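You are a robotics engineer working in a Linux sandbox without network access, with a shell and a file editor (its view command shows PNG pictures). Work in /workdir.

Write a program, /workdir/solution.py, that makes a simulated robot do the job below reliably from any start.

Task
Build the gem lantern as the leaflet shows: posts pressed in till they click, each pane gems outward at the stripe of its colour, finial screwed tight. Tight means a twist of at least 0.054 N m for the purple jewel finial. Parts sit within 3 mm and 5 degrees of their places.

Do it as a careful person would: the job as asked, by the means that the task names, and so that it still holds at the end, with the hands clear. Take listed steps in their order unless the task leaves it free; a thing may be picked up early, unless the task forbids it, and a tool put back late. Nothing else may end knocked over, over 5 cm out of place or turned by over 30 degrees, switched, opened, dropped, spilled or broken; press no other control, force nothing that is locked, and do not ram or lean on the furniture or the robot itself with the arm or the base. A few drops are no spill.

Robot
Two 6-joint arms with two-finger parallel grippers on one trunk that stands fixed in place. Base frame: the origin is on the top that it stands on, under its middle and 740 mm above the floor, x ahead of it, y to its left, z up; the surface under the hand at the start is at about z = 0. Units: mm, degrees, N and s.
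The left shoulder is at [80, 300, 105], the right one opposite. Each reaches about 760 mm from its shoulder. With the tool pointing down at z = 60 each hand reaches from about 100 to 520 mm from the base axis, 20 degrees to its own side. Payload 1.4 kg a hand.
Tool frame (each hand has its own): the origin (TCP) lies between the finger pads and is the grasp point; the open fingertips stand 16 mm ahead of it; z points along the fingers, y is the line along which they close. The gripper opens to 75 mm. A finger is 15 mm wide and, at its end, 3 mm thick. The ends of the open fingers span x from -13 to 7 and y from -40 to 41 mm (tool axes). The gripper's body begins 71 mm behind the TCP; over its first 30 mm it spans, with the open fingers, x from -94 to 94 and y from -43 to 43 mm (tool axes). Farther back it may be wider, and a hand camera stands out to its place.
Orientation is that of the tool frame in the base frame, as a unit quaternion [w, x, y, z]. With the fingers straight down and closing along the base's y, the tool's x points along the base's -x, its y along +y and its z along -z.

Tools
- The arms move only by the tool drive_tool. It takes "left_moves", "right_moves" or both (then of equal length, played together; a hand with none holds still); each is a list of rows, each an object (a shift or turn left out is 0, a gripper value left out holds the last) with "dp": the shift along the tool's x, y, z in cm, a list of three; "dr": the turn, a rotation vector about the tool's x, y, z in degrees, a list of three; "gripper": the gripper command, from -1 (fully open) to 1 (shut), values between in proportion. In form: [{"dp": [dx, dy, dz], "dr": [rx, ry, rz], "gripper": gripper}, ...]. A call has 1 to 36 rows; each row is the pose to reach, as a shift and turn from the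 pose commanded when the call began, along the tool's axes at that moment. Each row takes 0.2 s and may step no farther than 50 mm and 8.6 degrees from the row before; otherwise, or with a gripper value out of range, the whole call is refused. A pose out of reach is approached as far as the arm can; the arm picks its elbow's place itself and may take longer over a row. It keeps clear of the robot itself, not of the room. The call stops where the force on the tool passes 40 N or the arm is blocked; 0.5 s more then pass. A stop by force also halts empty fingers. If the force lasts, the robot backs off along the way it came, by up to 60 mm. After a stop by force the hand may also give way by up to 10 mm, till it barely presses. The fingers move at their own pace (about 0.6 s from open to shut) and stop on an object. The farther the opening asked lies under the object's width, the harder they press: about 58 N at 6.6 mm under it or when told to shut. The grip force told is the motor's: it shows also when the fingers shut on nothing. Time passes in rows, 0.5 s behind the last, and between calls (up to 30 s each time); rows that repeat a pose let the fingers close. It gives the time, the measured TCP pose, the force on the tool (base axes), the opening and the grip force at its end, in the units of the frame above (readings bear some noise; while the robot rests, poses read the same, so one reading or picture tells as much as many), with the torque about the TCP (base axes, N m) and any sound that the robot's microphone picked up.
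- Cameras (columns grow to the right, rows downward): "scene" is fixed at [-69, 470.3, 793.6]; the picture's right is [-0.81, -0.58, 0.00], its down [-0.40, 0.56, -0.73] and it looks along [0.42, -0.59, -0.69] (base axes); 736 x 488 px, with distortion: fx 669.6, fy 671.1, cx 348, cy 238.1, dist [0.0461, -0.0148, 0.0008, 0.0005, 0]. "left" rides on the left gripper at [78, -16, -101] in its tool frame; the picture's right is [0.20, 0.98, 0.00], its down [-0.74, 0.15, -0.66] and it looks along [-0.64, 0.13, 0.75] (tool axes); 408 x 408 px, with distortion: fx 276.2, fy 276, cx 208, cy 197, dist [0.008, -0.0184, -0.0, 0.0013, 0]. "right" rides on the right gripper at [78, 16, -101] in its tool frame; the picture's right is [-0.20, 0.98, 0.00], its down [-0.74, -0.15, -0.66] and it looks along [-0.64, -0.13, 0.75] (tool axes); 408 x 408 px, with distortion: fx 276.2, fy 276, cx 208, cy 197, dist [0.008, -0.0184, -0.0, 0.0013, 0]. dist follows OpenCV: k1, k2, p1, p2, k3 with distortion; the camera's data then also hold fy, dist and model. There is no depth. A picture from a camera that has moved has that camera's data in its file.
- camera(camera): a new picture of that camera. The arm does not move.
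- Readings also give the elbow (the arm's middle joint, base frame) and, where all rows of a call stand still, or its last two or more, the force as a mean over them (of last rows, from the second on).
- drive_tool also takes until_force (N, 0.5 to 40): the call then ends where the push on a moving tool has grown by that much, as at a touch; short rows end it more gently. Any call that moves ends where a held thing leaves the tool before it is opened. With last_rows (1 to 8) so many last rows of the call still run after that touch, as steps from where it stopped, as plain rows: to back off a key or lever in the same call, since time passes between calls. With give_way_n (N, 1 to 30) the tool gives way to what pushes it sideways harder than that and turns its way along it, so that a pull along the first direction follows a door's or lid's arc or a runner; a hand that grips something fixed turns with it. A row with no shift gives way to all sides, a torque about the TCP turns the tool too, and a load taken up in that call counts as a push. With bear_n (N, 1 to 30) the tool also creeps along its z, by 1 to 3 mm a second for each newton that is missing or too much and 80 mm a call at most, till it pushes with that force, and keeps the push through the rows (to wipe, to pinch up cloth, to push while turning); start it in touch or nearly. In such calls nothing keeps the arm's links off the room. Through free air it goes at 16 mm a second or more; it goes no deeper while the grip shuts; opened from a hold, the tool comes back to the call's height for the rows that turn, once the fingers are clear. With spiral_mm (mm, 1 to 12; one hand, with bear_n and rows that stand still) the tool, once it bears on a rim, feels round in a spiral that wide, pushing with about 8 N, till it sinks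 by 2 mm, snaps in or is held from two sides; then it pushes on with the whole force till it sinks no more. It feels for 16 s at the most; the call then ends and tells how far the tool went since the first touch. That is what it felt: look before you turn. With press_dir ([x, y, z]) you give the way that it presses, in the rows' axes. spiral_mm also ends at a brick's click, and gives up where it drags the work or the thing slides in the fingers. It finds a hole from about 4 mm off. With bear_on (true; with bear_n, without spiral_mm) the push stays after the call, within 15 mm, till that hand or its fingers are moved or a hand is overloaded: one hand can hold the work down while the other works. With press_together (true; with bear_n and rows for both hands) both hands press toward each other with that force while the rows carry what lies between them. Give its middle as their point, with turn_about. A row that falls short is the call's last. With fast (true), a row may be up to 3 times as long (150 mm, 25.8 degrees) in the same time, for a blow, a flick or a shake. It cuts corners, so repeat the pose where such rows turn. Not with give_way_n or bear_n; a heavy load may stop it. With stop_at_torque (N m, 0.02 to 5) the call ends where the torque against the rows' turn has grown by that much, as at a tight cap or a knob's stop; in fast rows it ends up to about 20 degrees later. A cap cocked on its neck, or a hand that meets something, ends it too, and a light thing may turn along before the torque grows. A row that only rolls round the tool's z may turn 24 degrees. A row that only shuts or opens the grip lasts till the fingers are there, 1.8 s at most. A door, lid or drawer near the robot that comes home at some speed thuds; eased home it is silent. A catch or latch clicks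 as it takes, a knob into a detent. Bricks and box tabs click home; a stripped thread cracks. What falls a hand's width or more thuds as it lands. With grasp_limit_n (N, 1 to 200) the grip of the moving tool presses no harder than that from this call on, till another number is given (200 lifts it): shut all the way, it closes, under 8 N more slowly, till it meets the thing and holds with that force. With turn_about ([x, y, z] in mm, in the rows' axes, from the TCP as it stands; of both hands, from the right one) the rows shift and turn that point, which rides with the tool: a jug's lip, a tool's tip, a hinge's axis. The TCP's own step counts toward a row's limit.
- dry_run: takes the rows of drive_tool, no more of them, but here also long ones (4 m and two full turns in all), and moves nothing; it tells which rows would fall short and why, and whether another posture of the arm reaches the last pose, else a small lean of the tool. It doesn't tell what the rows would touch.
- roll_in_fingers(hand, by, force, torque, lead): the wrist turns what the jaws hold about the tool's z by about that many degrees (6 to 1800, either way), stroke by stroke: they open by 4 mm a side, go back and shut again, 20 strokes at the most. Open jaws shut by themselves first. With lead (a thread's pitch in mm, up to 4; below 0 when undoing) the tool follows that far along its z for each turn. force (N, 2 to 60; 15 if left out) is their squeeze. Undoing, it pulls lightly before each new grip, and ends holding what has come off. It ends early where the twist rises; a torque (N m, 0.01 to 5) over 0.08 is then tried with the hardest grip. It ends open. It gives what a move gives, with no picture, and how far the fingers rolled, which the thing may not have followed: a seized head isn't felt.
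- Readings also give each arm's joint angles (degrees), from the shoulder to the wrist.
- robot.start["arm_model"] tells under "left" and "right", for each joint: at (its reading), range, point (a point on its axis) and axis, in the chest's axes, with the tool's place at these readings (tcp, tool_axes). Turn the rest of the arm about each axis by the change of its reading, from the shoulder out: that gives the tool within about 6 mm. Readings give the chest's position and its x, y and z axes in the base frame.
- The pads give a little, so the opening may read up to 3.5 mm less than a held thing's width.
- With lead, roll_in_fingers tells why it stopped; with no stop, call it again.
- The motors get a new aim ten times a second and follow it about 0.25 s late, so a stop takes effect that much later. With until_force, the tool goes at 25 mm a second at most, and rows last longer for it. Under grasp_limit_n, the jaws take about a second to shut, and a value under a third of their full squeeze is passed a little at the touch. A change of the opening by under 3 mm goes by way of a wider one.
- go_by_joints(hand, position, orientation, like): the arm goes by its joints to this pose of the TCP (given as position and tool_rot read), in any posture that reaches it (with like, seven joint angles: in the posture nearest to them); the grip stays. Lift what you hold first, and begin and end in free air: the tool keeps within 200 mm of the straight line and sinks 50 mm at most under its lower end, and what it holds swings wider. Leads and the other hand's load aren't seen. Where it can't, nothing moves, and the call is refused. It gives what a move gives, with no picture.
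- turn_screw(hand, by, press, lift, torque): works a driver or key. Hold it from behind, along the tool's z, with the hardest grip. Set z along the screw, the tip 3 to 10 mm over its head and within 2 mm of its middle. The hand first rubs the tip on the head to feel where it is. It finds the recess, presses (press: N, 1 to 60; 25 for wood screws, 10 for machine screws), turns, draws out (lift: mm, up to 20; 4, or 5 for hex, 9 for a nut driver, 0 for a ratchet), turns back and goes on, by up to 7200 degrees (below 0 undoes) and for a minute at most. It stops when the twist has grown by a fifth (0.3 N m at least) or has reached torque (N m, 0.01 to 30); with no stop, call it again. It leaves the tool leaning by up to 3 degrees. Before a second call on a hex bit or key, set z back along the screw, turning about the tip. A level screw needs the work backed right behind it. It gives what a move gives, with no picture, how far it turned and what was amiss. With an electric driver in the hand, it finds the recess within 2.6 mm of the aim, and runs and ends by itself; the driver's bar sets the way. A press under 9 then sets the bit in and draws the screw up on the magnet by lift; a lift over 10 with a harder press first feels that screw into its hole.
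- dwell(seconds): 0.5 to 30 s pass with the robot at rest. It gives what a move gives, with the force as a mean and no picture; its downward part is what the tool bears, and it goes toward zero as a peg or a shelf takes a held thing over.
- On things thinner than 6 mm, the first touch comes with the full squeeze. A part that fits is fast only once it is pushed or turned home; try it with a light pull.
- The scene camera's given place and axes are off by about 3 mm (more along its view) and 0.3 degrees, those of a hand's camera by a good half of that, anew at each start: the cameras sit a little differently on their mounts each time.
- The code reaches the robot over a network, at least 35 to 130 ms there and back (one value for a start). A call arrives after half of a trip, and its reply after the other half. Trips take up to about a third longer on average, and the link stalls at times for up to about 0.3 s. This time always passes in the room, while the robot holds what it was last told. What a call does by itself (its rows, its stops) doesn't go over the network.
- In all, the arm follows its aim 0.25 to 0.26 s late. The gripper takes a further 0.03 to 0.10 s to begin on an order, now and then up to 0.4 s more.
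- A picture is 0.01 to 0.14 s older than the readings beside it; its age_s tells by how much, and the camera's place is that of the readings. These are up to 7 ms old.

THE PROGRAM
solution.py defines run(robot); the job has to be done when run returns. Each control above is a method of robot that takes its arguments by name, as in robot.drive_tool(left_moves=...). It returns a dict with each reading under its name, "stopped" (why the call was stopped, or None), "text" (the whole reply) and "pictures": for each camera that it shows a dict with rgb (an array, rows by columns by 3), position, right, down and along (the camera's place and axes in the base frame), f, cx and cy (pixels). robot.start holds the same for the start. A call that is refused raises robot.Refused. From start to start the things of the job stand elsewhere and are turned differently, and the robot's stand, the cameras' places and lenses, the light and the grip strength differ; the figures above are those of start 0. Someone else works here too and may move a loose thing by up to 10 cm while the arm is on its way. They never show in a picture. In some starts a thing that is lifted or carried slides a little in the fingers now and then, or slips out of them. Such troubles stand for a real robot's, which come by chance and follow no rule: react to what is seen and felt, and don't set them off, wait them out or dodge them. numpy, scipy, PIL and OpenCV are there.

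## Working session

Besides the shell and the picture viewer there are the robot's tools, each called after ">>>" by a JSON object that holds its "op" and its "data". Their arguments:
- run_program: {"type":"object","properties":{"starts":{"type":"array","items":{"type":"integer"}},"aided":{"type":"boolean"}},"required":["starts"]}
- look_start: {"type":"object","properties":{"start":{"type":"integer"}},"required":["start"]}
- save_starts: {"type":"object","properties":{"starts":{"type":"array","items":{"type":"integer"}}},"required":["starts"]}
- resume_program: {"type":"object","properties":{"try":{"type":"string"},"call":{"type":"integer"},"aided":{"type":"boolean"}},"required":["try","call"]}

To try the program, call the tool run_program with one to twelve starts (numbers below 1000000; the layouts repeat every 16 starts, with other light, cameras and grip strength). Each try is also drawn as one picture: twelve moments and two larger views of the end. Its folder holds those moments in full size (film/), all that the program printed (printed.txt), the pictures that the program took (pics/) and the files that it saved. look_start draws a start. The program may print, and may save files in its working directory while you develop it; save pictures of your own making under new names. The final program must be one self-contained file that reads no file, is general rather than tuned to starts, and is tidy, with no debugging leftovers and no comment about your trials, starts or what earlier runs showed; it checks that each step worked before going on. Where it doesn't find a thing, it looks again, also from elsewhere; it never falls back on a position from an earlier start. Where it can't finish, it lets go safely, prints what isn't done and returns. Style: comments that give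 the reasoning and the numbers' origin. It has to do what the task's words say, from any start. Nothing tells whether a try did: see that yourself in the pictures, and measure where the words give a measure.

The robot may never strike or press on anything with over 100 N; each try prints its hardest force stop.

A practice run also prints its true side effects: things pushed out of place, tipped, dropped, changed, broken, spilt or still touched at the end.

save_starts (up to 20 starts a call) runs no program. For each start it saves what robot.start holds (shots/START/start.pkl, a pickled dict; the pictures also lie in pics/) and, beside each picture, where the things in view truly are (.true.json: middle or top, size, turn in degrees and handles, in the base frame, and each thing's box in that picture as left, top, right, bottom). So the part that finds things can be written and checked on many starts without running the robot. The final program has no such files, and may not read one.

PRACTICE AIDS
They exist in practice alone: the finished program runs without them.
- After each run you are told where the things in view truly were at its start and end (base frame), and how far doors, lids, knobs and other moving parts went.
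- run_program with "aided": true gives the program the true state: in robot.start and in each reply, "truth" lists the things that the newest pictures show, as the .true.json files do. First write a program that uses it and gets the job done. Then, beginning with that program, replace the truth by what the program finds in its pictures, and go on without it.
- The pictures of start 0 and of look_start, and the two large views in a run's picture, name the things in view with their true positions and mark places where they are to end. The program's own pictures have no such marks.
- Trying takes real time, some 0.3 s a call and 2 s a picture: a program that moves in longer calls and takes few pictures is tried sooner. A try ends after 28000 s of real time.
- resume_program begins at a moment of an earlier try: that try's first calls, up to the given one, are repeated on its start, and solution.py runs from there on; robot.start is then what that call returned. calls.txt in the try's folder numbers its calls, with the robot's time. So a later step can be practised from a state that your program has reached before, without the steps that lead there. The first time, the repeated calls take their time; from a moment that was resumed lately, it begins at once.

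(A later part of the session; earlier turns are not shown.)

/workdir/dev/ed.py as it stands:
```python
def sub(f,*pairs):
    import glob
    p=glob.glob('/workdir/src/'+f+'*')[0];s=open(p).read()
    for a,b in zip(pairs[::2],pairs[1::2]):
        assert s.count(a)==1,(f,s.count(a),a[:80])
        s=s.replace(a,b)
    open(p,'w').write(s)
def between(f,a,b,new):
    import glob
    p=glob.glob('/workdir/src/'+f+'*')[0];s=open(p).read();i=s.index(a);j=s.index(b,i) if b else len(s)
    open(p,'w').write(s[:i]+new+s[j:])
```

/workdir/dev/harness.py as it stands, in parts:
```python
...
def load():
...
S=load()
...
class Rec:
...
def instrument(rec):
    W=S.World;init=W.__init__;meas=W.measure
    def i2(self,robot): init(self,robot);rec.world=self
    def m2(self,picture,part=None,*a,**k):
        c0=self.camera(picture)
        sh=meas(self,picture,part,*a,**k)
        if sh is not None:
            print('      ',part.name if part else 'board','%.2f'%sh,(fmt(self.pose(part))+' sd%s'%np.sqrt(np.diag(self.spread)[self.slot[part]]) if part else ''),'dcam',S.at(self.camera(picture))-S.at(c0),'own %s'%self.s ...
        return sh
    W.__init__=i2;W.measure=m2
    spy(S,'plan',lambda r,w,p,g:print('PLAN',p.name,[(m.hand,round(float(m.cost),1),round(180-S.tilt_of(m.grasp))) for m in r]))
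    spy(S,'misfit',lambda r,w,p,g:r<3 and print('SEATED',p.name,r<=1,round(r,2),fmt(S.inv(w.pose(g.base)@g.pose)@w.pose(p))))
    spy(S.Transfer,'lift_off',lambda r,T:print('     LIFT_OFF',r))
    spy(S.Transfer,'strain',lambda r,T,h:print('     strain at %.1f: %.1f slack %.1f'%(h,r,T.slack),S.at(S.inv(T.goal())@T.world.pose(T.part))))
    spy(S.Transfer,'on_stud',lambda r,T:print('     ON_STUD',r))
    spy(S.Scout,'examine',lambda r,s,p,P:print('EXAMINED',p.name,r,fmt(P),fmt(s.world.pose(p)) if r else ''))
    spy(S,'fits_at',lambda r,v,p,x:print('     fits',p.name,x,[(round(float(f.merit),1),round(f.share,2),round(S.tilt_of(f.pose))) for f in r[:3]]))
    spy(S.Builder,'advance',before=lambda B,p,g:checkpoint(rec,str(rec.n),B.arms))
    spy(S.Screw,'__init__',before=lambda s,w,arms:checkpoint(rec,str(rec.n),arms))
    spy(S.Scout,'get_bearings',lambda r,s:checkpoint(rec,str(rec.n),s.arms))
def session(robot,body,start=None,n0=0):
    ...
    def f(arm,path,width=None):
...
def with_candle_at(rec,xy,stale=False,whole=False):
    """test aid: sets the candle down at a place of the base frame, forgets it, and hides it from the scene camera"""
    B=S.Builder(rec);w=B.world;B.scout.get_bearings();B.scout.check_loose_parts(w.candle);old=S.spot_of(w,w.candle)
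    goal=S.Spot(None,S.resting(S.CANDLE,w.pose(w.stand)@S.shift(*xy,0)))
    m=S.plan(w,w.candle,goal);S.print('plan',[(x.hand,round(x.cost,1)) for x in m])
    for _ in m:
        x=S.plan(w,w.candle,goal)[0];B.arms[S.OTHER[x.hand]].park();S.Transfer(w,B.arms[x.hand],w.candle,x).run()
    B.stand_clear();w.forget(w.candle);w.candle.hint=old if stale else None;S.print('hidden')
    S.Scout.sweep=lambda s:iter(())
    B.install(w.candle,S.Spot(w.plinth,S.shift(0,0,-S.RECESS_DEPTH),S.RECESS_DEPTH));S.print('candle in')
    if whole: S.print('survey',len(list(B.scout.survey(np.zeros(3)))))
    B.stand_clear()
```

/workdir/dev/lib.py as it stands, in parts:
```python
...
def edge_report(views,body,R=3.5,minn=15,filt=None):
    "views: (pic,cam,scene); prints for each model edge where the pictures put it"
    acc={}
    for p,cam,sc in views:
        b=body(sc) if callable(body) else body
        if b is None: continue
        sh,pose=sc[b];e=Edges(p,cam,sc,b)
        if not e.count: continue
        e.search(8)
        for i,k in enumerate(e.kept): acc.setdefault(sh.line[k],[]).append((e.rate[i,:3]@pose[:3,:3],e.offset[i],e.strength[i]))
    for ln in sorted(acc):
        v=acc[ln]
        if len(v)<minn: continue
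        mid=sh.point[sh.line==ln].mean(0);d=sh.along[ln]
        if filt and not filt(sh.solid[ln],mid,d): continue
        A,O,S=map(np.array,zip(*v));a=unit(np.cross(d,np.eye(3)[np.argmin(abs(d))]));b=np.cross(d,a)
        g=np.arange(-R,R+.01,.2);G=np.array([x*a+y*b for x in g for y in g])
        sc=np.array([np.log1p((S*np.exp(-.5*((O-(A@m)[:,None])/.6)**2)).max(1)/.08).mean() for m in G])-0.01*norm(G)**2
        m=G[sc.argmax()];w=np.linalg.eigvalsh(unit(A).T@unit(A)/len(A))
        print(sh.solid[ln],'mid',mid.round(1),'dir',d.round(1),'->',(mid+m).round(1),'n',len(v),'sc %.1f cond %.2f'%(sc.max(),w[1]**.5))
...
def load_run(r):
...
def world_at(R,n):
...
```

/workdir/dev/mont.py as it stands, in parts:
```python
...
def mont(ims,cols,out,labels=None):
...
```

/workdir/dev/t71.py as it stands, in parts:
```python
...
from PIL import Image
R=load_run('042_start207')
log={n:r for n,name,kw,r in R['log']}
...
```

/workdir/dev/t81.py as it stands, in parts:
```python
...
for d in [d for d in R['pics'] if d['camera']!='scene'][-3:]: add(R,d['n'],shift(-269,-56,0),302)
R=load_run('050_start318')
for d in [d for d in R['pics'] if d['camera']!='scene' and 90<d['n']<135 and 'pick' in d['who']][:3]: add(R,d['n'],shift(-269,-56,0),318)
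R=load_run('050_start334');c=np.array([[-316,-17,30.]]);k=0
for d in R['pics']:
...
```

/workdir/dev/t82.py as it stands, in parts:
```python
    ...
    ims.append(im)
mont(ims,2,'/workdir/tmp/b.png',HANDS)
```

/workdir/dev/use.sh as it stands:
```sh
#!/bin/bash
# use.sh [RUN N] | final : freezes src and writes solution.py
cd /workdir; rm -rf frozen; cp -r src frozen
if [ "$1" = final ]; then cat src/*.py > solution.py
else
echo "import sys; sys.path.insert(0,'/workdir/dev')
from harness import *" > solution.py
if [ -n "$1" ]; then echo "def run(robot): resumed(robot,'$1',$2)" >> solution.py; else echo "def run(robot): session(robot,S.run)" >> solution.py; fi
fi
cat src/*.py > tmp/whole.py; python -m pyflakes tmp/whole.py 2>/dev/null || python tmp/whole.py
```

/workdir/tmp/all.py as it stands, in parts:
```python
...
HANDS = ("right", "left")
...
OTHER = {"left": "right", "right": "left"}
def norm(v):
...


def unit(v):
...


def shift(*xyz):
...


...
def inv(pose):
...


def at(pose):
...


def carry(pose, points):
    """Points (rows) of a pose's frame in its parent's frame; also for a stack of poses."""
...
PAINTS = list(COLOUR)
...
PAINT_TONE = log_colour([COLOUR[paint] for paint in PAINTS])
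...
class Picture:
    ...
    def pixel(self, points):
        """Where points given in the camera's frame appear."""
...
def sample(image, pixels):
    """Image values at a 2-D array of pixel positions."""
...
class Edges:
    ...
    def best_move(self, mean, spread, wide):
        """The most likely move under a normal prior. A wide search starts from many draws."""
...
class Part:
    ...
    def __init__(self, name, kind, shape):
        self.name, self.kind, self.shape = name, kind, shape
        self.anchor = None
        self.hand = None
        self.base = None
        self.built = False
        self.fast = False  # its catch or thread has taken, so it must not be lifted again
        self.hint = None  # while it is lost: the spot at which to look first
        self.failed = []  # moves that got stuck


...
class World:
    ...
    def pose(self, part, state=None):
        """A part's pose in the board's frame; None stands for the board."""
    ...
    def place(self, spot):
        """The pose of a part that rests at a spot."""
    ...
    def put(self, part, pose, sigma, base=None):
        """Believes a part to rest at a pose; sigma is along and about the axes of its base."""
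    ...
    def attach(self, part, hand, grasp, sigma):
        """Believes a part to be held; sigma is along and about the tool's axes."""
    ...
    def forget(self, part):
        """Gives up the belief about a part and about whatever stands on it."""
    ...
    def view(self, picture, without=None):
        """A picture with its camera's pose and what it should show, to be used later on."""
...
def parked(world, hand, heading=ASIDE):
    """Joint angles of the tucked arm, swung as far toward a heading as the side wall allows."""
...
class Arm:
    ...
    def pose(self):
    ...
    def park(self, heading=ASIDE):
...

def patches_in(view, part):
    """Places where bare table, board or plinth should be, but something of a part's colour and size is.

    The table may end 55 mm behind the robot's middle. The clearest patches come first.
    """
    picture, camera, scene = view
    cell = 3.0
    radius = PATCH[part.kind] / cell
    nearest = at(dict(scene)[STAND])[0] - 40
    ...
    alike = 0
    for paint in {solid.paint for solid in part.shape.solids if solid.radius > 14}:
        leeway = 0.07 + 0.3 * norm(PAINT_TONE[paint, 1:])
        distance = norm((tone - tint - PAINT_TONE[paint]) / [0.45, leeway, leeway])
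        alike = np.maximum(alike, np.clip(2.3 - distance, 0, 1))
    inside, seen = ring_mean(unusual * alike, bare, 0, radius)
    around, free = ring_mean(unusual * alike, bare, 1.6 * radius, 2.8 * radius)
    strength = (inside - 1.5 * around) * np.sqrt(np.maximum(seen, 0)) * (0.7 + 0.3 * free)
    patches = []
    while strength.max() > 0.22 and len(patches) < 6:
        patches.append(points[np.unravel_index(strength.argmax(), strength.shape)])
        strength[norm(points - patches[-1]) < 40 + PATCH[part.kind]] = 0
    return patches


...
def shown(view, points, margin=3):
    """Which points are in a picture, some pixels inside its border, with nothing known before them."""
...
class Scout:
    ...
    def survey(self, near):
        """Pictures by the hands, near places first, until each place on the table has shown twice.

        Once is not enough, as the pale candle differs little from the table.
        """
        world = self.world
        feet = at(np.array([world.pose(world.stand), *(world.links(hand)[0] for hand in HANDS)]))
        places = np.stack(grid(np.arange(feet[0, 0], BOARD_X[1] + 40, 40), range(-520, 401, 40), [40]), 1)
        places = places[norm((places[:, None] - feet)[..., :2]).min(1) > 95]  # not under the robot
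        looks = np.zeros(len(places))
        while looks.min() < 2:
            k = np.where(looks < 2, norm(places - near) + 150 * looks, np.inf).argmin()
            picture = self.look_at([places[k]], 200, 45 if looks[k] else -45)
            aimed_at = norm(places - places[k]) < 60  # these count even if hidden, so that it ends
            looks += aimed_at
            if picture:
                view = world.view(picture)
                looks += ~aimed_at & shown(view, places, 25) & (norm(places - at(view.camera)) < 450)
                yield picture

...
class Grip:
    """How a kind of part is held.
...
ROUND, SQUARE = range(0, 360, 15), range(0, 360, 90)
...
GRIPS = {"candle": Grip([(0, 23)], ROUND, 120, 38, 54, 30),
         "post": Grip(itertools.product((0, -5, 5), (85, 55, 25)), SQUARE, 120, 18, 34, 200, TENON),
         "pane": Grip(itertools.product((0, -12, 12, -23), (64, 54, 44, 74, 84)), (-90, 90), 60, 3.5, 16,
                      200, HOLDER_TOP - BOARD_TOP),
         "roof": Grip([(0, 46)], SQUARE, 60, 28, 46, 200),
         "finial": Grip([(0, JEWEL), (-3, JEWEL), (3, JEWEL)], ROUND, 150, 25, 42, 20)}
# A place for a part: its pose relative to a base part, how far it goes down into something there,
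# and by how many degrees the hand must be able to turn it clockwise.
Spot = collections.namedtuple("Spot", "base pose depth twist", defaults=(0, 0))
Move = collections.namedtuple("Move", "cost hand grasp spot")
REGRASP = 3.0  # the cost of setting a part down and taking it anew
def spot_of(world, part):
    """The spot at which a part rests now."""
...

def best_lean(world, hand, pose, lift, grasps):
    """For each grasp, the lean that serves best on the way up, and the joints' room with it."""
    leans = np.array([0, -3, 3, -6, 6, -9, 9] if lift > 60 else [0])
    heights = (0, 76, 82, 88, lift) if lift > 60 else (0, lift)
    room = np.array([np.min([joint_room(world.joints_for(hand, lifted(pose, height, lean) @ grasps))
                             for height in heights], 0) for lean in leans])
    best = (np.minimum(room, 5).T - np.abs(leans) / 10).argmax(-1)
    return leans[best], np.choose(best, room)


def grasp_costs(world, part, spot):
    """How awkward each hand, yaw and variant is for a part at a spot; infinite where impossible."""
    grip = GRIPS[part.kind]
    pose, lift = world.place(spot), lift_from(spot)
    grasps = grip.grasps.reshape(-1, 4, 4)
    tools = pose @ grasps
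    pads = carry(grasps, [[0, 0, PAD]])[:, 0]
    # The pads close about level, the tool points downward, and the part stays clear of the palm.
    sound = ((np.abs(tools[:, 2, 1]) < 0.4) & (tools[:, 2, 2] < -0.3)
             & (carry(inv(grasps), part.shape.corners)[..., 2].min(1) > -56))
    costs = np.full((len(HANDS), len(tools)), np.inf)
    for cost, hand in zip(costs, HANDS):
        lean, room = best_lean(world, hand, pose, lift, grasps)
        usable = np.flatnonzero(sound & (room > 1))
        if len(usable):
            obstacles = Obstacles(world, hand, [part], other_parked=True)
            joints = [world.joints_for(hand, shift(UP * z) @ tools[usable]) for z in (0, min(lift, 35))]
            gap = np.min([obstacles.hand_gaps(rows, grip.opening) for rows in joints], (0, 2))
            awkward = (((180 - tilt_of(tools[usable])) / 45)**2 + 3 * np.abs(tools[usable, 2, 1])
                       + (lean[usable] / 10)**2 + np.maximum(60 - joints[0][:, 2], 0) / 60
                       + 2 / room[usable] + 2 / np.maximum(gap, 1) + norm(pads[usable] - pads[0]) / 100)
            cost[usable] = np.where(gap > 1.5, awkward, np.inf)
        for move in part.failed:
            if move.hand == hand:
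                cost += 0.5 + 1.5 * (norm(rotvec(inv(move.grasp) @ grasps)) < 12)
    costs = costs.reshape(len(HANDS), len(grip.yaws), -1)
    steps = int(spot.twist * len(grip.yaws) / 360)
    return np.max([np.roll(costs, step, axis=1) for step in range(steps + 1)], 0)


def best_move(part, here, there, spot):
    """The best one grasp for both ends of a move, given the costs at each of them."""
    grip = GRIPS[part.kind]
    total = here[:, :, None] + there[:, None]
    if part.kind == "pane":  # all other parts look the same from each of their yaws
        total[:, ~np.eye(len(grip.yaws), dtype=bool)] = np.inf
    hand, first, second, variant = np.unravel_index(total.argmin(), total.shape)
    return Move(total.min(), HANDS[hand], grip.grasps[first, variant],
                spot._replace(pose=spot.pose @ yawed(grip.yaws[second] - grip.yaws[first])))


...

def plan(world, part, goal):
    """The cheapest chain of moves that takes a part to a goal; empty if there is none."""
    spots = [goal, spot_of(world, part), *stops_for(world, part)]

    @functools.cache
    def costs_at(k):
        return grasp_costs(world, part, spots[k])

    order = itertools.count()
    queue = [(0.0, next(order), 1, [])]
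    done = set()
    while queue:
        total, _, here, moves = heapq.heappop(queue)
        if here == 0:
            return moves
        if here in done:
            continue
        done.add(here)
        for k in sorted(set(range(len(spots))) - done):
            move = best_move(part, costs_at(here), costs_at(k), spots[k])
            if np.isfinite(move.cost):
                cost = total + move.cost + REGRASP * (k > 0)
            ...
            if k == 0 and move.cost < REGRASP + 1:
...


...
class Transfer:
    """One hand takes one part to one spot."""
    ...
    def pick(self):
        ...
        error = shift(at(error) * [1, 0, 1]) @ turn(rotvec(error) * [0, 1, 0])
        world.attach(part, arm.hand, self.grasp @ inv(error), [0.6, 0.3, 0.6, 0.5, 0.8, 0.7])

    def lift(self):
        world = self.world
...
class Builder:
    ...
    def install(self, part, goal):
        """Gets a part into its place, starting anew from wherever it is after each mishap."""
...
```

```bash
cd /workdir/dev; cat > t86.py <<'E'
from lib import *
import lib,inspect
src=inspect.getsource(patches_in).replace('    patches = []\n','    return dict(locals())\n    patches = []\n').replace('def patches_in','def dbg');exec(src,lib.__dict__)
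ims=[];lab=[]
for r,n,c in(('050_start334',77,(-316,-17)),('050_start334',79,(-316,-17)),('043_start153',8,(158,119)),('042_start207',24,(114,-107)),('044_start172',35,(-83,108))):
    R=load_run(r);w,p=world_at(R,n);w.forget(w.candle);v=w.view(p);L=lib.dbg(v,w.candle)
    d=norm(L['points'][...,:2]-c);m=d<14
    print(r,n,'strength',L['strength'][d<25].max().round(2),'bare',L['bare'][m].mean().round(2),'unusual',L['unusual'][m].mean().round(2),'alike',L['alike'][m].mean().round(2),'tone',(L['tone']-L['tint'])[m].mean(0),'white',PAINT_TONE[PAINTS.index('white')],'top',[L['strength'][norm(L['points']-x)<1][0].round(2) for x in patches_in(v,w.candle)])
    rgb=sample(p.rgb,p.pixel(carry(inv(v.camera),L['points'])))*L['covered'][...,None]
    ims+=[rgb[::-1,::-1].astype(np.uint8),(np.dstack([L['unusual']*L['alike']*L['bare'],np.clip(L['strength']*2,0,1),L['bare']*.4])*255).astype(np.uint8)[::-1,::-1]]
mont(ims,4,'/workdir/tmp/b.png');print(dict(zip(PAINTS,PAINT_TONE.round(2).tolist())))
E
python3 t86.py
```

```text
050_start334 77 strength 0.31 bare 1.0 unusual 1.0 alike 1.0 tone [5.27 0.05 0.19] white [5.28 0.06 0.17] top [np.float32(0.6), np.float32(0.57), np.float32(0.48), np.float32(0.48), np.float32(0.46), np.float32(0.44)]
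050_start334 79 strength 0.36 bare 0.9 unusual 0.9 alike 1.0 tone [5.3  0.05 0.2 ] white [5.28 0.06 0.17] top [np.float32(0.65), np.float32(0.53), np.float32(0.5), np.float32(0.5), np.float32(0.48), np.float32(0.47)]
043_start153 8 strength 0.14 bare 0.12 unusual 0.12 alike 0.57 tone [5.04 0.14 0.35] white [5.28 0.06 0.17] top [np.float32(0.49), np.float32(0.34)]
042_start207 24 strength 0.25 bare 0.96 unusual 0.71 alike 0.78 tone [5.15 0.13 0.33] white [5.28 0.06 0.17] top [np.float32(0.67), np.float32(0.64), np.float32(0.6), np.float32(0.6), np.float32(0.6), np.float32(0.47)]
044_start172 35 strength 0.39 bare 0.96 unusual 1.0 alike 0.89 tone [5.14 0.09 0.24] white [5.28 0.06 0.17] top [np.float32(0.44), np.float32(0.29), np.float32(0.29), np.float32(0.25), np.float32(0.24), np.float32(0.23)]
{'black': [4.159999847412109, 0.029999999329447746, 0.05000000074505806], 'hole': [3.5, 0.029999999329447746, 0.05000000074505806], 'wood': [5.21999979019165, 0.17000000178813934, 0.38999998569488525], 'brown': [4.639999866485596, 0.3100000023841858, 0.6100000143051147], 'white': [5.28000020980835, 0.05999999865889549, 0.17000000178813934], 'steel': [4.849999904632568, 0.029999999329447746, 0.10000000149011612], 'red': [4.760000228881836, 0.8799999952316284, 0.4000000059604645], 'green': [4.550000190734863, -0.6700000166893005, 0.27000001072883606], 'blue': [4.630000114440918, -0.4099999964237213, -0.800000011920929], 'yellow': [5.019999980926514, 0.18000000715255737, 1.1100000143051147], 'purple': [4.559999942779541, 0.6200000047683716, -0.5299999713897705], 'brass': [4.590000152587891, 0.3199999928474426, 0.8500000238418579], 'room': [5.179999828338623, 0.009999999776482582, 0.10000000149011612], 'robot': [3.990000009536743, 0.0, 0.0], 'red gems': [4.059999942779541, 1.0800000429153442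, 0.6399999856948853], 'green gems': [4.239999771118164, -0.4699999988079071, 0.47999998927116394], 'blue gems': [4.400000095367432, -0.18000000715255737, -0.5600000023841858], 'yellow gems': [4.46999979019165, 0.27000001072883606, 1.3200000524520874]}
```

View /workdir/tmp/b.png

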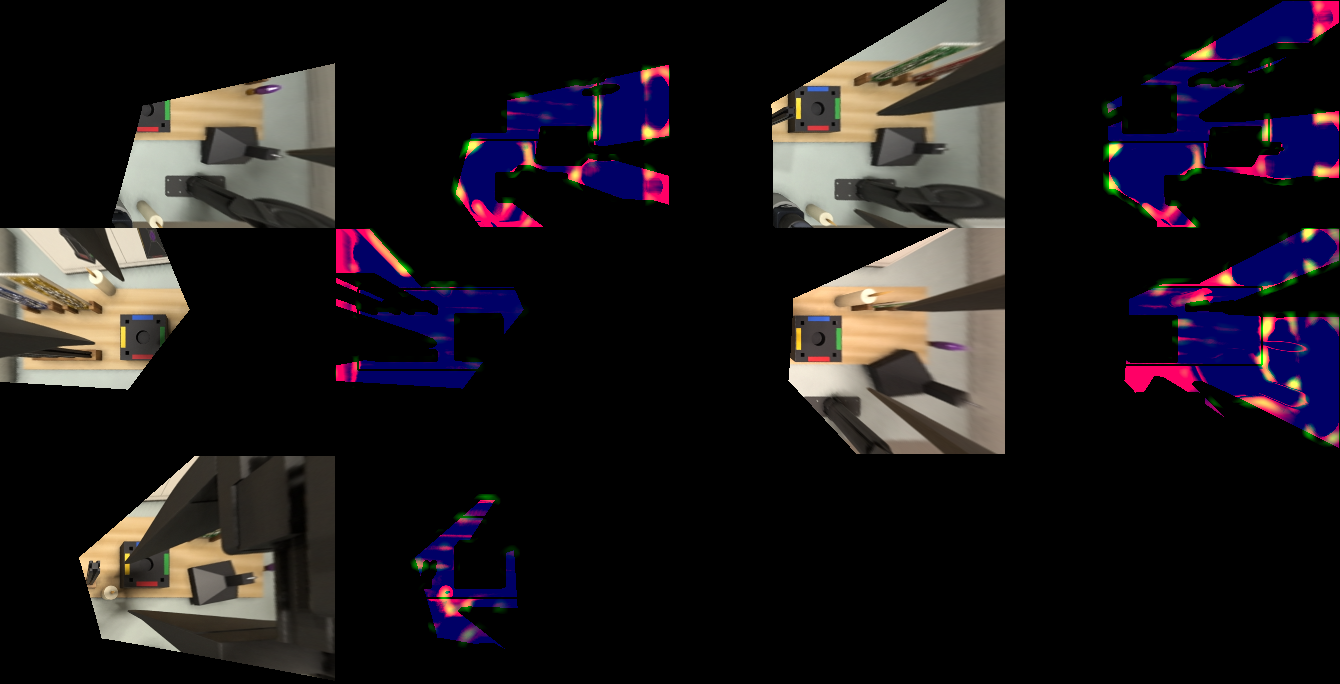

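```bash
cd /workdir && grep -n "GRIPS\[\|Move(" src/*.py | cut -c1-150; sed -n 156,170p src/80_plan.py; sed -n 150,232p src/85_handle.py; cat src/00_head.py
```

```text
src/60_arm.py:96:        if self.load() and self.width() < GRIPS[self.load().kind].width * 0.6:
src/80_plan.py:37:    depth = POST_HEIGHT if part.kind == "pane" and part.base else GRIPS[part.kind].sunk
src/80_plan.py:68:    grip = GRIPS[part.kind]
src/80_plan.py:98:    grip = GRIPS[part.kind]
src/80_plan.py:103:    return Move(total.min(), HANDS[hand], grip.grasps[first, variant],
src/80_plan.py:117:        spots += [Spot(None, shift(at(holder)), GRIPS["pane"].sunk) for holder in HOLDERS]
src/85_handle.py:24:        self.grasp, self.spot, self.grip = move.grasp, move.spot, GRIPS[part.kind]
src/90_screw.py:43:                clear[clear] = obstacles.hand_gaps(low[clear], GRIPS["finial"].opening).min(1) > 3
src/90_screw.py:81:        if self.arm.width() < GRIPS["finial"].width - 6:
src/90_screw.py:114:        arm.travel(arm.reachable(self.tools(self.yaws[0], self.pitch, 36)), GRIPS["finial"].opening)
src/90_screw.py:136:            arm.grip(GRIPS["finial"].opening, touching=True)
        if here == 0:
            return moves
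        if here in done:
            continue
        done.add(here)
        for k in sorted(set(range(len(spots))) - done):
            move = best_move(part, costs_at(here), costs_at(k), spots[k])
            if np.isfinite(move.cost):
                cost = total + move.cost + REGRASP * (k > 0)
                heapq.heappush(queue, (cost, next(order), k, moves + [move]))
            if k == 0 and move.cost < REGRASP + 1:
                break
    return []


    def enter(self, feel=False):
        """Gets the part past the rim of its spot by short pecks.

        Feeling round may drag the plinth along, so it waits until a peck has missed twice.
        """
        depth, drift = self.spot.depth, np.zeros(2)
        for misses, retry in enumerate(RETRIES, 1):
            aside = retry - drift
            self.approach(aside)
            if (self.lower(depth - 3.5, aside) and self.lower(depth - 7, aside)) or self.clicked():
                return
            # Friction and play in the joints lead the part astray, but the same way each time.
            self.watch()
            drift = np.clip(self.offset()[:2] - aside, -2, 2)
            if feel and misses >= 2:
                self.align(depth + 3, retry - drift)
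                self.arm.drive([self.arm.aim] * 3, touching=True, bear_n=4, spiral_mm=4,
                               press_dir=(-self.arm.pose()[2, :3]).tolist())
                self.arm.relax()
                if self.height() < depth - 5 or self.clicked():
                    return
        raise Stuck(f"the {self.part.name} doesn't go in")

    def land(self):
        """Lowers the part until it bears on something."""
        for height in (2, 0, -2, -4):
            if not self.lower(height):
                break

    def seat(self):
        if self.part.kind == "post" and self.spot.base:
            self.seat_post()
        elif self.part.kind == "pane" and self.spot.depth:
            self.seat_pane()
        elif self.spot.twist:
            self.seat_finial()
        else:
            self.hover(lifted(self.goal(), self.spot.depth + 16))
            if self.spot.depth:
                self.enter()
            else:
                self.approach()
            self.land()

    def seat_post(self):
        self.hover(lifted(self.goal(), TENON + 14))
        self.enter(feel=True)
        self.lower(0.5)
        for force in (8, 14, 22, 30):  # the catch takes between 4 and 8 N
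            if not self.clicked():
                pose = lifted(self.goal(), min(self.height(), 2))
                self.bring([pose], True, force)
                # A caught post has sunk by about 2 mm; easing off to the old height would draw it out.
                self.bring([lifted(pose, -2) if self.clicked() else pose], True)
        if not self.clicked():
            raise Stuck(f"{self.part.name} doesn't click")

    def seat_pane(self):
        world, arm = self.world, self.arm
        lift = lift_from(self.spot)
        self.lean = best_lean(world, arm.hand, self.goal(), lift, world.grasp(self.part))[0]
        self.hover(lifted(self.goal(), lift + 3, self.lean))
        for aside in RETRIES:
            if self.thread_pane(aside) and self.slide_pane():
                self.land()
                return
            self.rise()
            self.watch()
        raise Stuck(f"the {self.part.name} doesn't go in")

    def thread_pane(self, aside):
        """Gets the pane's lower corners into two grooves, one after the other.

        The pane has only half a mm to spare in width. Tipped by 6 degrees, its lower corner is
        dipped into its groove and pushed home; that groove then guides the other corner in.
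        A holder has no funnels, so there the other corner is also swung to and fro over its groove.
        """
        world, arm, depth = self.world, self.arm, self.spot.depth
        grasp = world.grasp(self.part)
        inward, sway = (2.5, 0) if self.spot.base else (4, 3)

        def cornered(side, height, tip, outward, swing):
            return (lifted(self.goal(), depth + height, self.lean)
"""Builds the gem lantern: candle, four posts, four panes, roof and finial, in the leaflet's order.

The arms' readings are degrees off, while the parts fit to half a millimetre. So the edges of the
kit's shapes are matched to every picture, and one filter (World) learns from these matches both
the arms' errors and the parts' places. Scout finds things, plan chooses hands and grasps, Transfer
and Screw do the handling, and Builder checks each step and begins it anew after a mishap.
"""
import collections
import functools
import heapq
import itertools

import cv2
import numpy as np
from scipy import ndimage
from scipy.spatial import ConvexHull
from scipy.spatial.transform import Rotation
```

```bash
cd /workdir/dev; cat > e73.py <<'E'
from ed import *
sub('80','''# A place for a part: its pose''','''FLAME = Grip([(0, 48)], ROUND, 10, 8, 20, 20)  # for a candle in a corner too tight to get round it
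# A place for a part: its pose''','"cost hand grasp spot"','"cost hand grip grasp spot"',
'''def grasp_costs(world, part, spot):''','''def grasp_costs(world, part, grip, spot):''','''    grip = GRIPS[part.kind]
    pose, lift''','''    pose, lift''','''def best_move(part, here, there, spot):''','''def best_move(part, grip, here, there, spot):''','''    grip = GRIPS[part.kind]
    total =''','''    total =''','HANDS[hand], grip.grasps[first','HANDS[hand], grip, grip.grasps[first',
'''def plan(world, part, goal):
    """The cheapest chain of moves that takes a part to a goal; empty if there is none."""
''','''def plan(world, part, goal, grip=None):
    """The cheapest chain of moves that takes a part to a goal; empty if there is none."""
    grip = grip or GRIPS[part.kind]
''','grasp_costs(world, part, spots[k])','grasp_costs(world, part, grip, spots[k])','best_move(part, costs_at','best_move(part, grip, costs_at','''                break
    return []
''','''                break
    return plan(world, part, goal, FLAME) if grip is GRIPS["candle"] else []
''')
sub('85','move.grasp, move.spot, GRIPS[part.kind]','move.grasp, move.spot, move.grip','''        world.attach(part, arm.hand, self.grasp @ inv(error), [0.6, 0.3, 0.6, 0.5, 0.8, 0.7])
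''','''        world.attach(part, arm.hand, self.grasp @ inv(error), [0.6, 0.3, 0.6, 0.5, 0.8, 0.7])
        part.grip = self.grip
''')
sub('60','GRIPS[self.load().kind].width','self.load().grip.width')
sub('40','''        self.hand = None
        self.base = None
''','''        self.hand = None
        self.grip = None
        self.base = None
''')
sub('75','''                looks += ~aimed_at & shown(view, places, 25) & (norm(places - at(view.camera)) < 450)
''','''                steep = unit(at(view.camera) - places)[:, 2] > 0.6  # a flat view smears the patches
                looks += ~aimed_at & steep & shown(view, places, 25)
''')
E
python3 e73.py; sed -i "s/spy(S,'plan',lambda r,w,p,g:/spy(S,'plan',lambda r,w,p,*g:/" harness.py; python3 t80.py | grep new; cat > t85.py <<'E'
from lib import *
R=load_run('050_start318');w,_=world_at(R,47)
for h in HANDS: w.joints[h]=parked(w,h)
for x in range(115,-21,-15):
    row=''
    for y in range(-60,-221,-10):
        w.put(w.candle,w.pose(w.stand)@shift(x,y,0),[1]*6);f=lambda g:grasp_costs(w,w.candle,g,spot_of(w,w.candle)).min()<99
        row+='.' if f(GRIPS['candle']) else 'f' if f(FLAME) else '#'
    print('%4d'%x,row)
E
python3 t85.py; python3 - <<'E'
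s=open('harness.py').read()
s=s.replace("""    for _ in m:
        x=S.plan(w,w.candle,goal)[0];B.arms[S.OTHER[x.hand]].park();S.Transfer(w,B.arms[x.hand],w.candle,x).run()
""","""    B.check_seat=lambda p,g:S.norm(S.at(w.pose(p))-S.at(w.place(g)))<12;B.install(w.candle,goal);w.candle.built=False;w.candle.failed=[];del B.check_seat
""")
open('harness.py','w').write(s)
E
./use.sh; cd ..; cat > solution.py <<'E'
import sys; sys.path.insert(0,'/workdir/dev')
from harness import *
CASES={302:((41,-161),True,False),318:((55,-168),False,True),334:((-5,-125),False,False),350:((90,-170),True,False)}
def run(robot):
    import re
    s=int(re.findall(r'start(\d+)',os.getcwd())[0])
    session(robot,lambda rec:with_candle_at(rec,*CASES[s]))
E
```

```text
14 new 80 pics; never 0.122 once 0.007 cpu 3
0 new 82 pics; never 0.106 once 0.015 cpu 3
4 new 81 pics; never 0.163 once 0.019 cpu 4
6 new 73 pics; never 0.163 once 0.022 cpu 4
 115 ................#
 100 ..............###
  85 .............####
  70 ............#####
  55 ..........#######
  40 #.........#######
  25 ##.........######
  10 ##...........f###
  -5 ##............f##
 -20 #................
```

>>> {"op": "run_program", "data": {"starts": [302,318,334,350], "aided": true}}

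```text
start 302: the program ran to its end; ended at 274 s after 120 calls; force stops 0; side effects: none; picture: runs/053_start302/film.png
truly, at the start (base frame, mm): battery candle middle [89.0, -108.0, 29.0], turned 103.0 degrees; blue gem pane middle [403.0, 205.0, 58.0], turned -90.0 degrees; yellow gem pane middle [403.0, 85.0, 58.0], turned -90.0 degrees; green gem pane middle [403.0, -295.0, 58.0], turned -90.0 degrees; red gem pane middle [403.0, -415.0, 58.0], turned -90.0 degrees; black lantern roof middle [196.0, -378.0, 38.0], turned 91.0 degrees; grooved corner post middle [260.0, 210.0, 70.0], turned -90.0 degrees; grooved corner post middle [260.0, 160.0, 70.0], turned -90.0 degrees; grooved corner post middle [260.0, 110.0, 70.0], turned -90.0 degrees; grooved corner post middle [260.0, 60.0, 70.0], turned -90.0 degrees; purple jewel finial middle [369.0, -458.0, 25.0], turned 124.0 degrees; white washing basket middle [415.0, 440.0, 30.0], turned -90.0 degrees; pink t-shirt middle [314.0, 435.0, 36.0], its own corners (two of the hem, then the upper outer ends) [[307.0, 499.0, 5.0], [294.0, 467.0, 6.0], [333.0, 357.0, 5.0], [282.0, 513.0, 6.0]], the middle of its top edge [346.0, 494.0, 37.0], 20% lying open; yellow t-shirt middle [558.0, 435.0, 36.0], its own corners (two of the hem, then the upper outer ends) [[551.0, 499.0, 5.0], [538.0, 467.0, 6.0], [577.0, 357.0, 5.0], [526.0, 513.0, 6.0]], the middle of its top edge [590.0, 494.0, 37.0], 20% lying open; black lantern plinth middle [310.0, -105.0, 21.0], turned -90.0 degrees; lantern project board middle [345.0, -105.0, 16.0], turned -90.0 degrees
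truly, at the end (base frame, mm): battery candle middle [310.0, -106.0, 54.0], turned 133.0 degrees; blue gem pane middle [403.0, 205.0, 58.0], turned -90.0 degrees; yellow gem pane middle [403.0, 85.0, 58.0], turned -90.0 degrees; green gem pane middle [403.0, -295.0, 58.0], turned -90.0 degrees; red gem pane middle [403.0, -415.0, 58.0], turned -90.0 degrees; black lantern roof middle [196.0, -378.0, 38.0], turned 91.0 degrees; grooved corner post middle [260.0, 210.0, 70.0], turned -90.0 degrees; grooved corner post middle [260.0, 160.0, 70.0], turned -90.0 degrees; grooved corner post middle [260.0, 110.0, 70.0], turned -90.0 degrees; grooved corner post middle [260.0, 60.0, 70.0], turned -90.0 degrees; purple jewel finial middle [369.0, -458.0, 25.0], turned 124.0 degrees; pink t-shirt middle [314.0, 435.0, 36.0], its own corners (two of the hem, then the upper outer ends) [[307.0, 499.0, 5.0], [294.0, 467.0, 6.0], [333.0, 357.0, 5.0], [282.0, 513.0, 6.0]], the middle of its top edge [346.0, 494.0, 37.0], 20% lying open; white washing basket middle [415.0, 440.0, 30.0], turned -90.0 degrees; black lantern plinth middle [310.0, -105.0, 21.0], turned -90.0 degrees
47 plan [('right', np.float64(0.7))]
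73 hidden
119 candle in
calls 120 real 229 cpu 34

start 318: the program ran to its end; ended at 114 s after 51 calls; force stops 0; side effects: none; picture: runs/053_start318/film.png
truly, at the start (base frame, mm): battery candle middle [89.0, -108.0, 29.0], turned 103.0 degrees; blue gem pane middle [403.0, 205.0, 58.0], turned -90.0 degrees; yellow gem pane middle [403.0, 85.0, 58.0], turned -90.0 degrees; green gem pane middle [403.0, -295.0, 58.0], turned -90.0 degrees; red gem pane middle [403.0, -415.0, 58.0], turned -90.0 degrees; black lantern roof middle [196.0, -378.0, 38.0], turned 91.0 degrees; grooved corner post middle [260.0, 210.0, 70.0], turned -90.0 degrees; grooved corner post middle [260.0, 160.0, 70.0], turned -90.0 degrees; grooved corner post middle [260.0, 110.0, 70.0], turned -90.0 degrees; grooved corner post middle [260.0, 60.0, 70.0], turned -90.0 degrees; purple jewel finial middle [369.0, -458.0, 25.0], turned 124.0 degrees; white washing basket middle [415.0, 440.0, 30.0], turned -90.0 degrees; pink t-shirt middle [314.0, 435.0, 36.0], its own corners (two of the hem, then the upper outer ends) [[307.0, 499.0, 5.0], [294.0, 467.0, 6.0], [333.0, 357.0, 5.0], [282.0, 513.0, 6.0]], the middle of its top edge [346.0, 494.0, 37.0], 20% lying open; yellow t-shirt middle [558.0, 435.0, 36.0], its own corners (two of the hem, then the upper outer ends) [[551.0, 499.0, 5.0], [538.0, 467.0, 6.0], [577.0, 357.0, 5.0], [526.0, 513.0, 6.0]], the middle of its top edge [590.0, 494.0, 37.0], 20% lying open; black lantern plinth middle [310.0, -105.0, 21.0], turned -90.0 degrees; lantern project board middle [345.0, -105.0, 16.0], turned -90.0 degrees
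truly, at the end (base frame, mm): battery candle middle [89.0, -108.0, 29.0], turned 103.0 degrees; blue gem pane middle [403.0, 205.0, 58.0], turned -90.0 degrees; yellow gem pane middle [403.0, 85.0, 58.0], turned -90.0 degrees; green gem pane middle [403.0, -295.0, 58.0], turned -90.0 degrees; red gem pane middle [403.0, -415.0, 58.0], turned -90.0 degrees; black lantern roof middle [196.0, -378.0, 38.0], turned 91.0 degrees; grooved corner post middle [260.0, 210.0, 70.0], turned -90.0 degrees; grooved corner post middle [260.0, 160.0, 70.0], turned -90.0 degrees; grooved corner post middle [260.0, 110.0, 70.0], turned -90.0 degrees; grooved corner post middle [260.0, 60.0, 70.0], turned -90.0 degrees; purple jewel finial middle [369.0, -458.0, 25.0], turned 124.0 degrees; pink t-shirt middle [314.0, 435.0, 36.0], its own corners (two of the hem, then the upper outer ends) [[307.0, 499.0, 5.0], [294.0, 467.0, 6.0], [333.0, 357.0, 5.0], [282.0, 513.0, 6.0]], the middle of its top edge [346.0, 494.0, 37.0], 20% lying open; white washing basket middle [415.0, 440.0, 30.0], turned -90.0 degrees; black lantern plinth middle [310.0, -105.0, 21.0], turned -90.0 degrees; lantern project board middle [345.0, -105.0, 16.0], turned -90.0 degrees; yellow t-shirt middle [558.0, 435.0, 36.0], its own corners (two of the hem, then the upper outer ends) [[551.0, 499.0, 5.0], [538.0, 467.0, 6.0], [577.0, 357.0, 5.0], [526.0, 513.0, 6.0]], the middle of its top edge [590.0, 494.0, 37.0], 20% lying open
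47 plan []
48 Neither hand can take the candle to its place
49 Neither hand can take the candle to its place
50 Neither hand can take the candle to its place
51 Neither hand can take the candle to its place
/workdir/runs/053_start318/all.py", line 2375, in install
    part.built = self.advance(part, goal)
                 ~~~~~~~~~~~~^^^^^^^^^^^^
  File "/workdir/dev/harness.py", line 63, in g
    r=f(*a,**k)
  File "/workdir/runs/053_start318/all.py", line 2394, in advance
    raise Stuck(f"neither hand can take the {part.name} to its place")
sol.Stuck: neither hand can take the candle to its place

calls 51 real 104 cpu 22

start 334: the program ran to its end; ended at 454 s after 170 calls; force stops 0; side effects: none; picture: runs/053_start334/film.png
truly, at the start (base frame, mm): battery candle middle [89.0, -108.0, 29.0], turned 103.0 degrees; blue gem pane middle [403.0, 205.0, 58.0], turned -90.0 degrees; yellow gem pane middle [403.0, 85.0, 58.0], turned -90.0 degrees; green gem pane middle [403.0, -295.0, 58.0], turned -90.0 degrees; red gem pane middle [403.0, -415.0, 58.0], turned -90.0 degrees; black lantern roof middle [196.0, -378.0, 38.0], turned 91.0 degrees; grooved corner post middle [260.0, 210.0, 70.0], turned -90.0 degrees; grooved corner post middle [260.0, 160.0, 70.0], turned -90.0 degrees; grooved corner post middle [260.0, 110.0, 70.0], turned -90.0 degrees; grooved corner post middle [260.0, 60.0, 70.0], turned -90.0 degrees; purple jewel finial middle [369.0, -458.0, 25.0], turned 124.0 degrees; white washing basket middle [415.0, 440.0, 30.0], turned -90.0 degrees; pink t-shirt middle [314.0, 435.0, 36.0], its own corners (two of the hem, then the upper outer ends) [[307.0, 499.0, 5.0], [294.0, 467.0, 6.0], [333.0, 357.0, 5.0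], [282.0, 513.0, 6.0]], the middle of its top edge [346.0, 494.0, 37.0], 20% lying open; yellow t-shirt middle [558.0, 435.0, 36.0], its own corners (two of the hem, then the upper outer ends) [[551.0, 499.0, 5.0], [538.0, 467.0, 6.0], [577.0, 357.0, 5.0], [526.0, 513.0, 6.0]], the middle of its top edge [590.0, 494.0, 37.0], 20% lying open; black lantern plinth middle [310.0, -105.0, 21.0], turned -90.0 degrees; lantern project board middle [345.0, -105.0, 16.0], turned -90.0 degrees
truly, at the end (base frame, mm): battery candle middle [310.0, -105.0, 54.0], turned 11.0 degrees; blue gem pane middle [403.0, 205.0, 58.0], turned -90.0 degrees; yellow gem pane middle [403.0, 85.0, 58.0], turned -90.0 degrees; green gem pane middle [403.0, -295.0, 58.0], turned -90.0 degrees; red gem pane middle [403.0, -415.0, 58.0], turned -90.0 degrees; black lantern roof middle [196.0, -378.0, 38.0], turned 91.0 degrees; grooved corner post middle [260.0, 210.0, 70.0], turned -90.0 degrees; grooved corner post middle [260.0, 160.0, 70.0], turned -90.0 degrees; grooved corner post middle [260.0, 110.0, 70.0], turned -90.0 degrees; grooved corner post middle [260.0, 60.0, 70.0], turned -90.0 degrees; purple jewel finial middle [369.0, -458.0, 25.0], turned 124.0 degrees; pink t-shirt middle [314.0, 435.0, 36.0], its own corners (two of the hem, then the upper outer ends) [[307.0, 499.0, 5.0], [294.0, 467.0, 6.0], [333.0, 357.0, 5.0], [282.0, 513.0, 6.0]], the middle of its top edge [346.0, 494.0, 37.0], 20% lying open; white washing basket middle [415.0, 440.0, 30.0], turned -90.0 degrees; black lantern plinth middle [310.0, -105.0, 21.0], turned -90.0 degrees; yellow t-shirt middle [558.0, 435.0, 36.0], its own corners (two of the hem, then the upper outer ends) [[551.0, 499.0, 5.0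], [538.0, 467.0, 6.0], [577.0, 357.0, 5.0], [526.0, 513.0, 6.0]], the middle of its top edge [590.0, 494.0, 37.0], 20% lying open
43 plan [('right', np.float64(0.5))]
65 hidden
169 candle in
calls 170 real 389 cpu 95

start 350: the program ran to its end; ended at 185 s after 98 calls; force stops 0; side effects: none; picture: runs/053_start350/film.png
truly, at the start (base frame, mm): battery candle middle [89.0, -108.0, 29.0], turned 103.0 degrees; blue gem pane middle [403.0, 205.0, 58.0], turned -90.0 degrees; yellow gem pane middle [403.0, 85.0, 58.0], turned -90.0 degrees; green gem pane middle [403.0, -295.0, 58.0], turned -90.0 degrees; red gem pane middle [403.0, -415.0, 58.0], turned -90.0 degrees; black lantern roof middle [196.0, -378.0, 38.0], turned 91.0 degrees; grooved corner post middle [260.0, 210.0, 70.0], turned -90.0 degrees; grooved corner post middle [260.0, 160.0, 70.0], turned -90.0 degrees; grooved corner post middle [260.0, 110.0, 70.0], turned -90.0 degrees; grooved corner post middle [260.0, 60.0, 70.0], turned -90.0 degrees; purple jewel finial middle [369.0, -458.0, 25.0], turned 124.0 degrees; white washing basket middle [415.0, 440.0, 30.0], turned -90.0 degrees; pink t-shirt middle [314.0, 435.0, 36.0], its own corners (two of the hem, then the upper outer ends) [[307.0, 499.0, 5.0], [294.0, 467.0, 6.0], [333.0, 357.0, 5.0], [282.0, 513.0, 6.0]], the middle of its top edge [346.0, 494.0, 37.0], 20% lying open; yellow t-shirt middle [558.0, 435.0, 36.0], its own corners (two of the hem, then the upper outer ends) [[551.0, 499.0, 5.0], [538.0, 467.0, 6.0], [577.0, 357.0, 5.0], [526.0, 513.0, 6.0]], the middle of its top edge [590.0, 494.0, 37.0], 20% lying open; black lantern plinth middle [310.0, -105.0, 21.0], turned -90.0 degrees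; lantern project board middle [345.0, -105.0, 16.0], turned -90.0 degrees
truly, at the end (base frame, mm): battery candle middle [311.0, -105.0, 54.0], turned -164.0 degrees; blue gem pane middle [403.0, 205.0, 58.0], turned -90.0 degrees; yellow gem pane middle [403.0, 85.0, 58.0], turned -90.0 degrees; green gem pane middle [403.0, -295.0, 58.0], turned -90.0 degrees; red gem pane middle [403.0, -415.0, 58.0], turned -90.0 degrees; black lantern roof middle [196.0, -378.0, 38.0], turned 91.0 degrees; grooved corner post middle [260.0, 210.0, 70.0], turned -90.0 degrees; grooved corner post middle [260.0, 160.0, 70.0], turned -90.0 degrees; grooved corner post middle [260.0, 110.0, 70.0], turned -90.0 degrees; grooved corner post middle [260.0, 60.0, 70.0], turned -90.0 degrees; purple jewel finial middle [369.0, -458.0, 25.0], turned 124.0 degrees; pink t-shirt middle [314.0, 435.0, 36.0], its own corners (two of the hem, then the upper outer ends) [[307.0, 499.0, 5.0], [294.0, 467.0, 6.0], [333.0, 357.0, 5.0], [282.0, 513.0, 6.0]], the middle of its top edge [346.0, 494.0, 37.0], 20% lying open; white washing basket middle [415.0, 440.0, 30.0], turned -90.0 degrees; black lantern plinth middle [310.0, -105.0, 21.0], turned -90.0 degrees
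43 plan [('right', np.float64(0.6))]
67 hidden
97 candle in
calls 98 real 159 cpu 20
```

```bash
cd /workdir && ls src dev | head -150 && wc -l src/*.py && cat dev/use.sh && cat dev/e73.py
```

```text
dev:
__pycache__
ck.py
dg.py
e30.py
e31.py
e32.py
e40.py
e41.py
e42.py
e43.py
e44.py
e60.py
e61.py
e62.py
e63.py
e64.py
e70.py
e71.py
e72.py
e73.py
ed.py
ex.py
harness.py
k.py
lg.sh
lib.py
mont.py
mv.py
show.py
sl.sh
t1.py
t10.py
t11.py
t12.py
t13.py
t14.py
t15.py
t16.py
t17.py
t18.py
t19.py
t2.py
t20.py
t21.py
t22.py
t23.py
t3.py
t30.py
t31.py
t32.py
t33.py
t34.py
t35.py
t36.py
t36b.py
t37.py
t38.py
t39.py
t4.py
t40.py
t41.py
t42.py
t43.py
t44.py
t45.py
t46.py
t47.py
t48.py
t49.py
t5.py
t50.py
t51.py
t52.py
t6.py
t60.py
t61.py
t62.py
t63.py
t64.py
t65.py
t66.py
t67.py
t68.py
t69.py
t7.py
t70.py
t71.py
t72.py
t73.py
t74.py
t75.py
t76.py
t77.py
t78.py
t79.py
t8.py
t80.py
t81.py
t82.py
t83.py
t84.py
t85.py
t86.py
t9.py
tr.sh
use.sh
v.py
variants.py

src:
00_head.py
10_geom.py
20_shapes.py
30_vision.py
40_world.py
50_room.py
60_arm.py
70_find.py
75_scout.py
80_plan.py
85_handle.py
90_screw.py
95_run.py
    19 src/00_head.py
   140 src/10_geom.py
   168 src/20_shapes.py
   184 src/30_vision.py
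   309 src/40_world.py
   121 src/50_room.py
   237 src/60_arm.py
   219 src/70_find.py
   271 src/75_scout.py
   170 src/80_plan.py
   349 src/85_handle.py
   140 src/90_screw.py
   106 src/95_run.py
  2433 total
#!/bin/bash
# use.sh [RUN N] | final : freezes src and writes solution.py
cd /workdir; rm -rf frozen; cp -r src frozen
if [ "$1" = final ]; then cat src/*.py > solution.py
else
echo "import sys; sys.path.insert(0,'/workdir/dev')
from harness import *" > solution.py
if [ -n "$1" ]; then echo "def run(robot): resumed(robot,'$1',$2)" >> solution.py; else echo "def run(robot): session(robot,S.run)" >> solution.py; fi
fi
cat src/*.py > tmp/whole.py; python -m pyflakes tmp/whole.py 2>/dev/null || python tmp/whole.py
from ed import *
sub('80','''# A place for a part: its pose''','''FLAME = Grip([(0, 48)], ROUND, 10, 8, 20, 20)  # for a candle in a corner too tight to get round it
# A place for a part: its pose''','"cost hand grasp spot"','"cost hand grip grasp spot"',
'''def grasp_costs(world, part, spot):''','''def grasp_costs(world, part, grip, spot):''','''    grip = GRIPS[part.kind]
    pose, lift''','''    pose, lift''','''def best_move(part, here, there, spot):''','''def best_move(part, grip, here, there, spot):''','''    grip = GRIPS[part.kind]
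    total =''','''    total =''','HANDS[hand], grip.grasps[first','HANDS[hand], grip, grip.grasps[first',
'''def plan(world, part, goal):
    """The cheapest chain of moves that takes a part to a goal; empty if there is none."""
''','''def plan(world, part, goal, grip=None):
    """The cheapest chain of moves that takes a part to a goal; empty if there is none."""
    grip = grip or GRIPS[part.kind]
''','grasp_costs(world, part, spots[k])','grasp_costs(world, part, grip, spots[k])','best_move(part, costs_at','best_move(part, grip, costs_at','''                break
    return []
''','''                break
    return plan(world, part, goal, FLAME) if grip is GRIPS["candle"] else []
''')
sub('85','move.grasp, move.spot, GRIPS[part.kind]','move.grasp, move.spot, move.grip','''        world.attach(part, arm.hand, self.grasp @ inv(error), [0.6, 0.3, 0.6, 0.5, 0.8, 0.7])
''','''        world.attach(part, arm.hand, self.grasp @ inv(error), [0.6, 0.3, 0.6, 0.5, 0.8, 0.7])
        part.grip = self.grip
''')
sub('60','GRIPS[self.load().kind].width','self.load().grip.width')
sub('40','''        self.hand = None
        self.base = None
''','''        self.hand = None
        self.grip = None
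        self.base = None
''')
sub('75','''                looks += ~aimed_at & shown(view, places, 25) & (norm(places - at(view.camera)) < 450)
''','''                steep = unit(at(view.camera) - places)[:, 2] > 0.6  # a flat view smears the patches
                looks += ~aimed_at & steep & shown(view, places, 25)
''')
```

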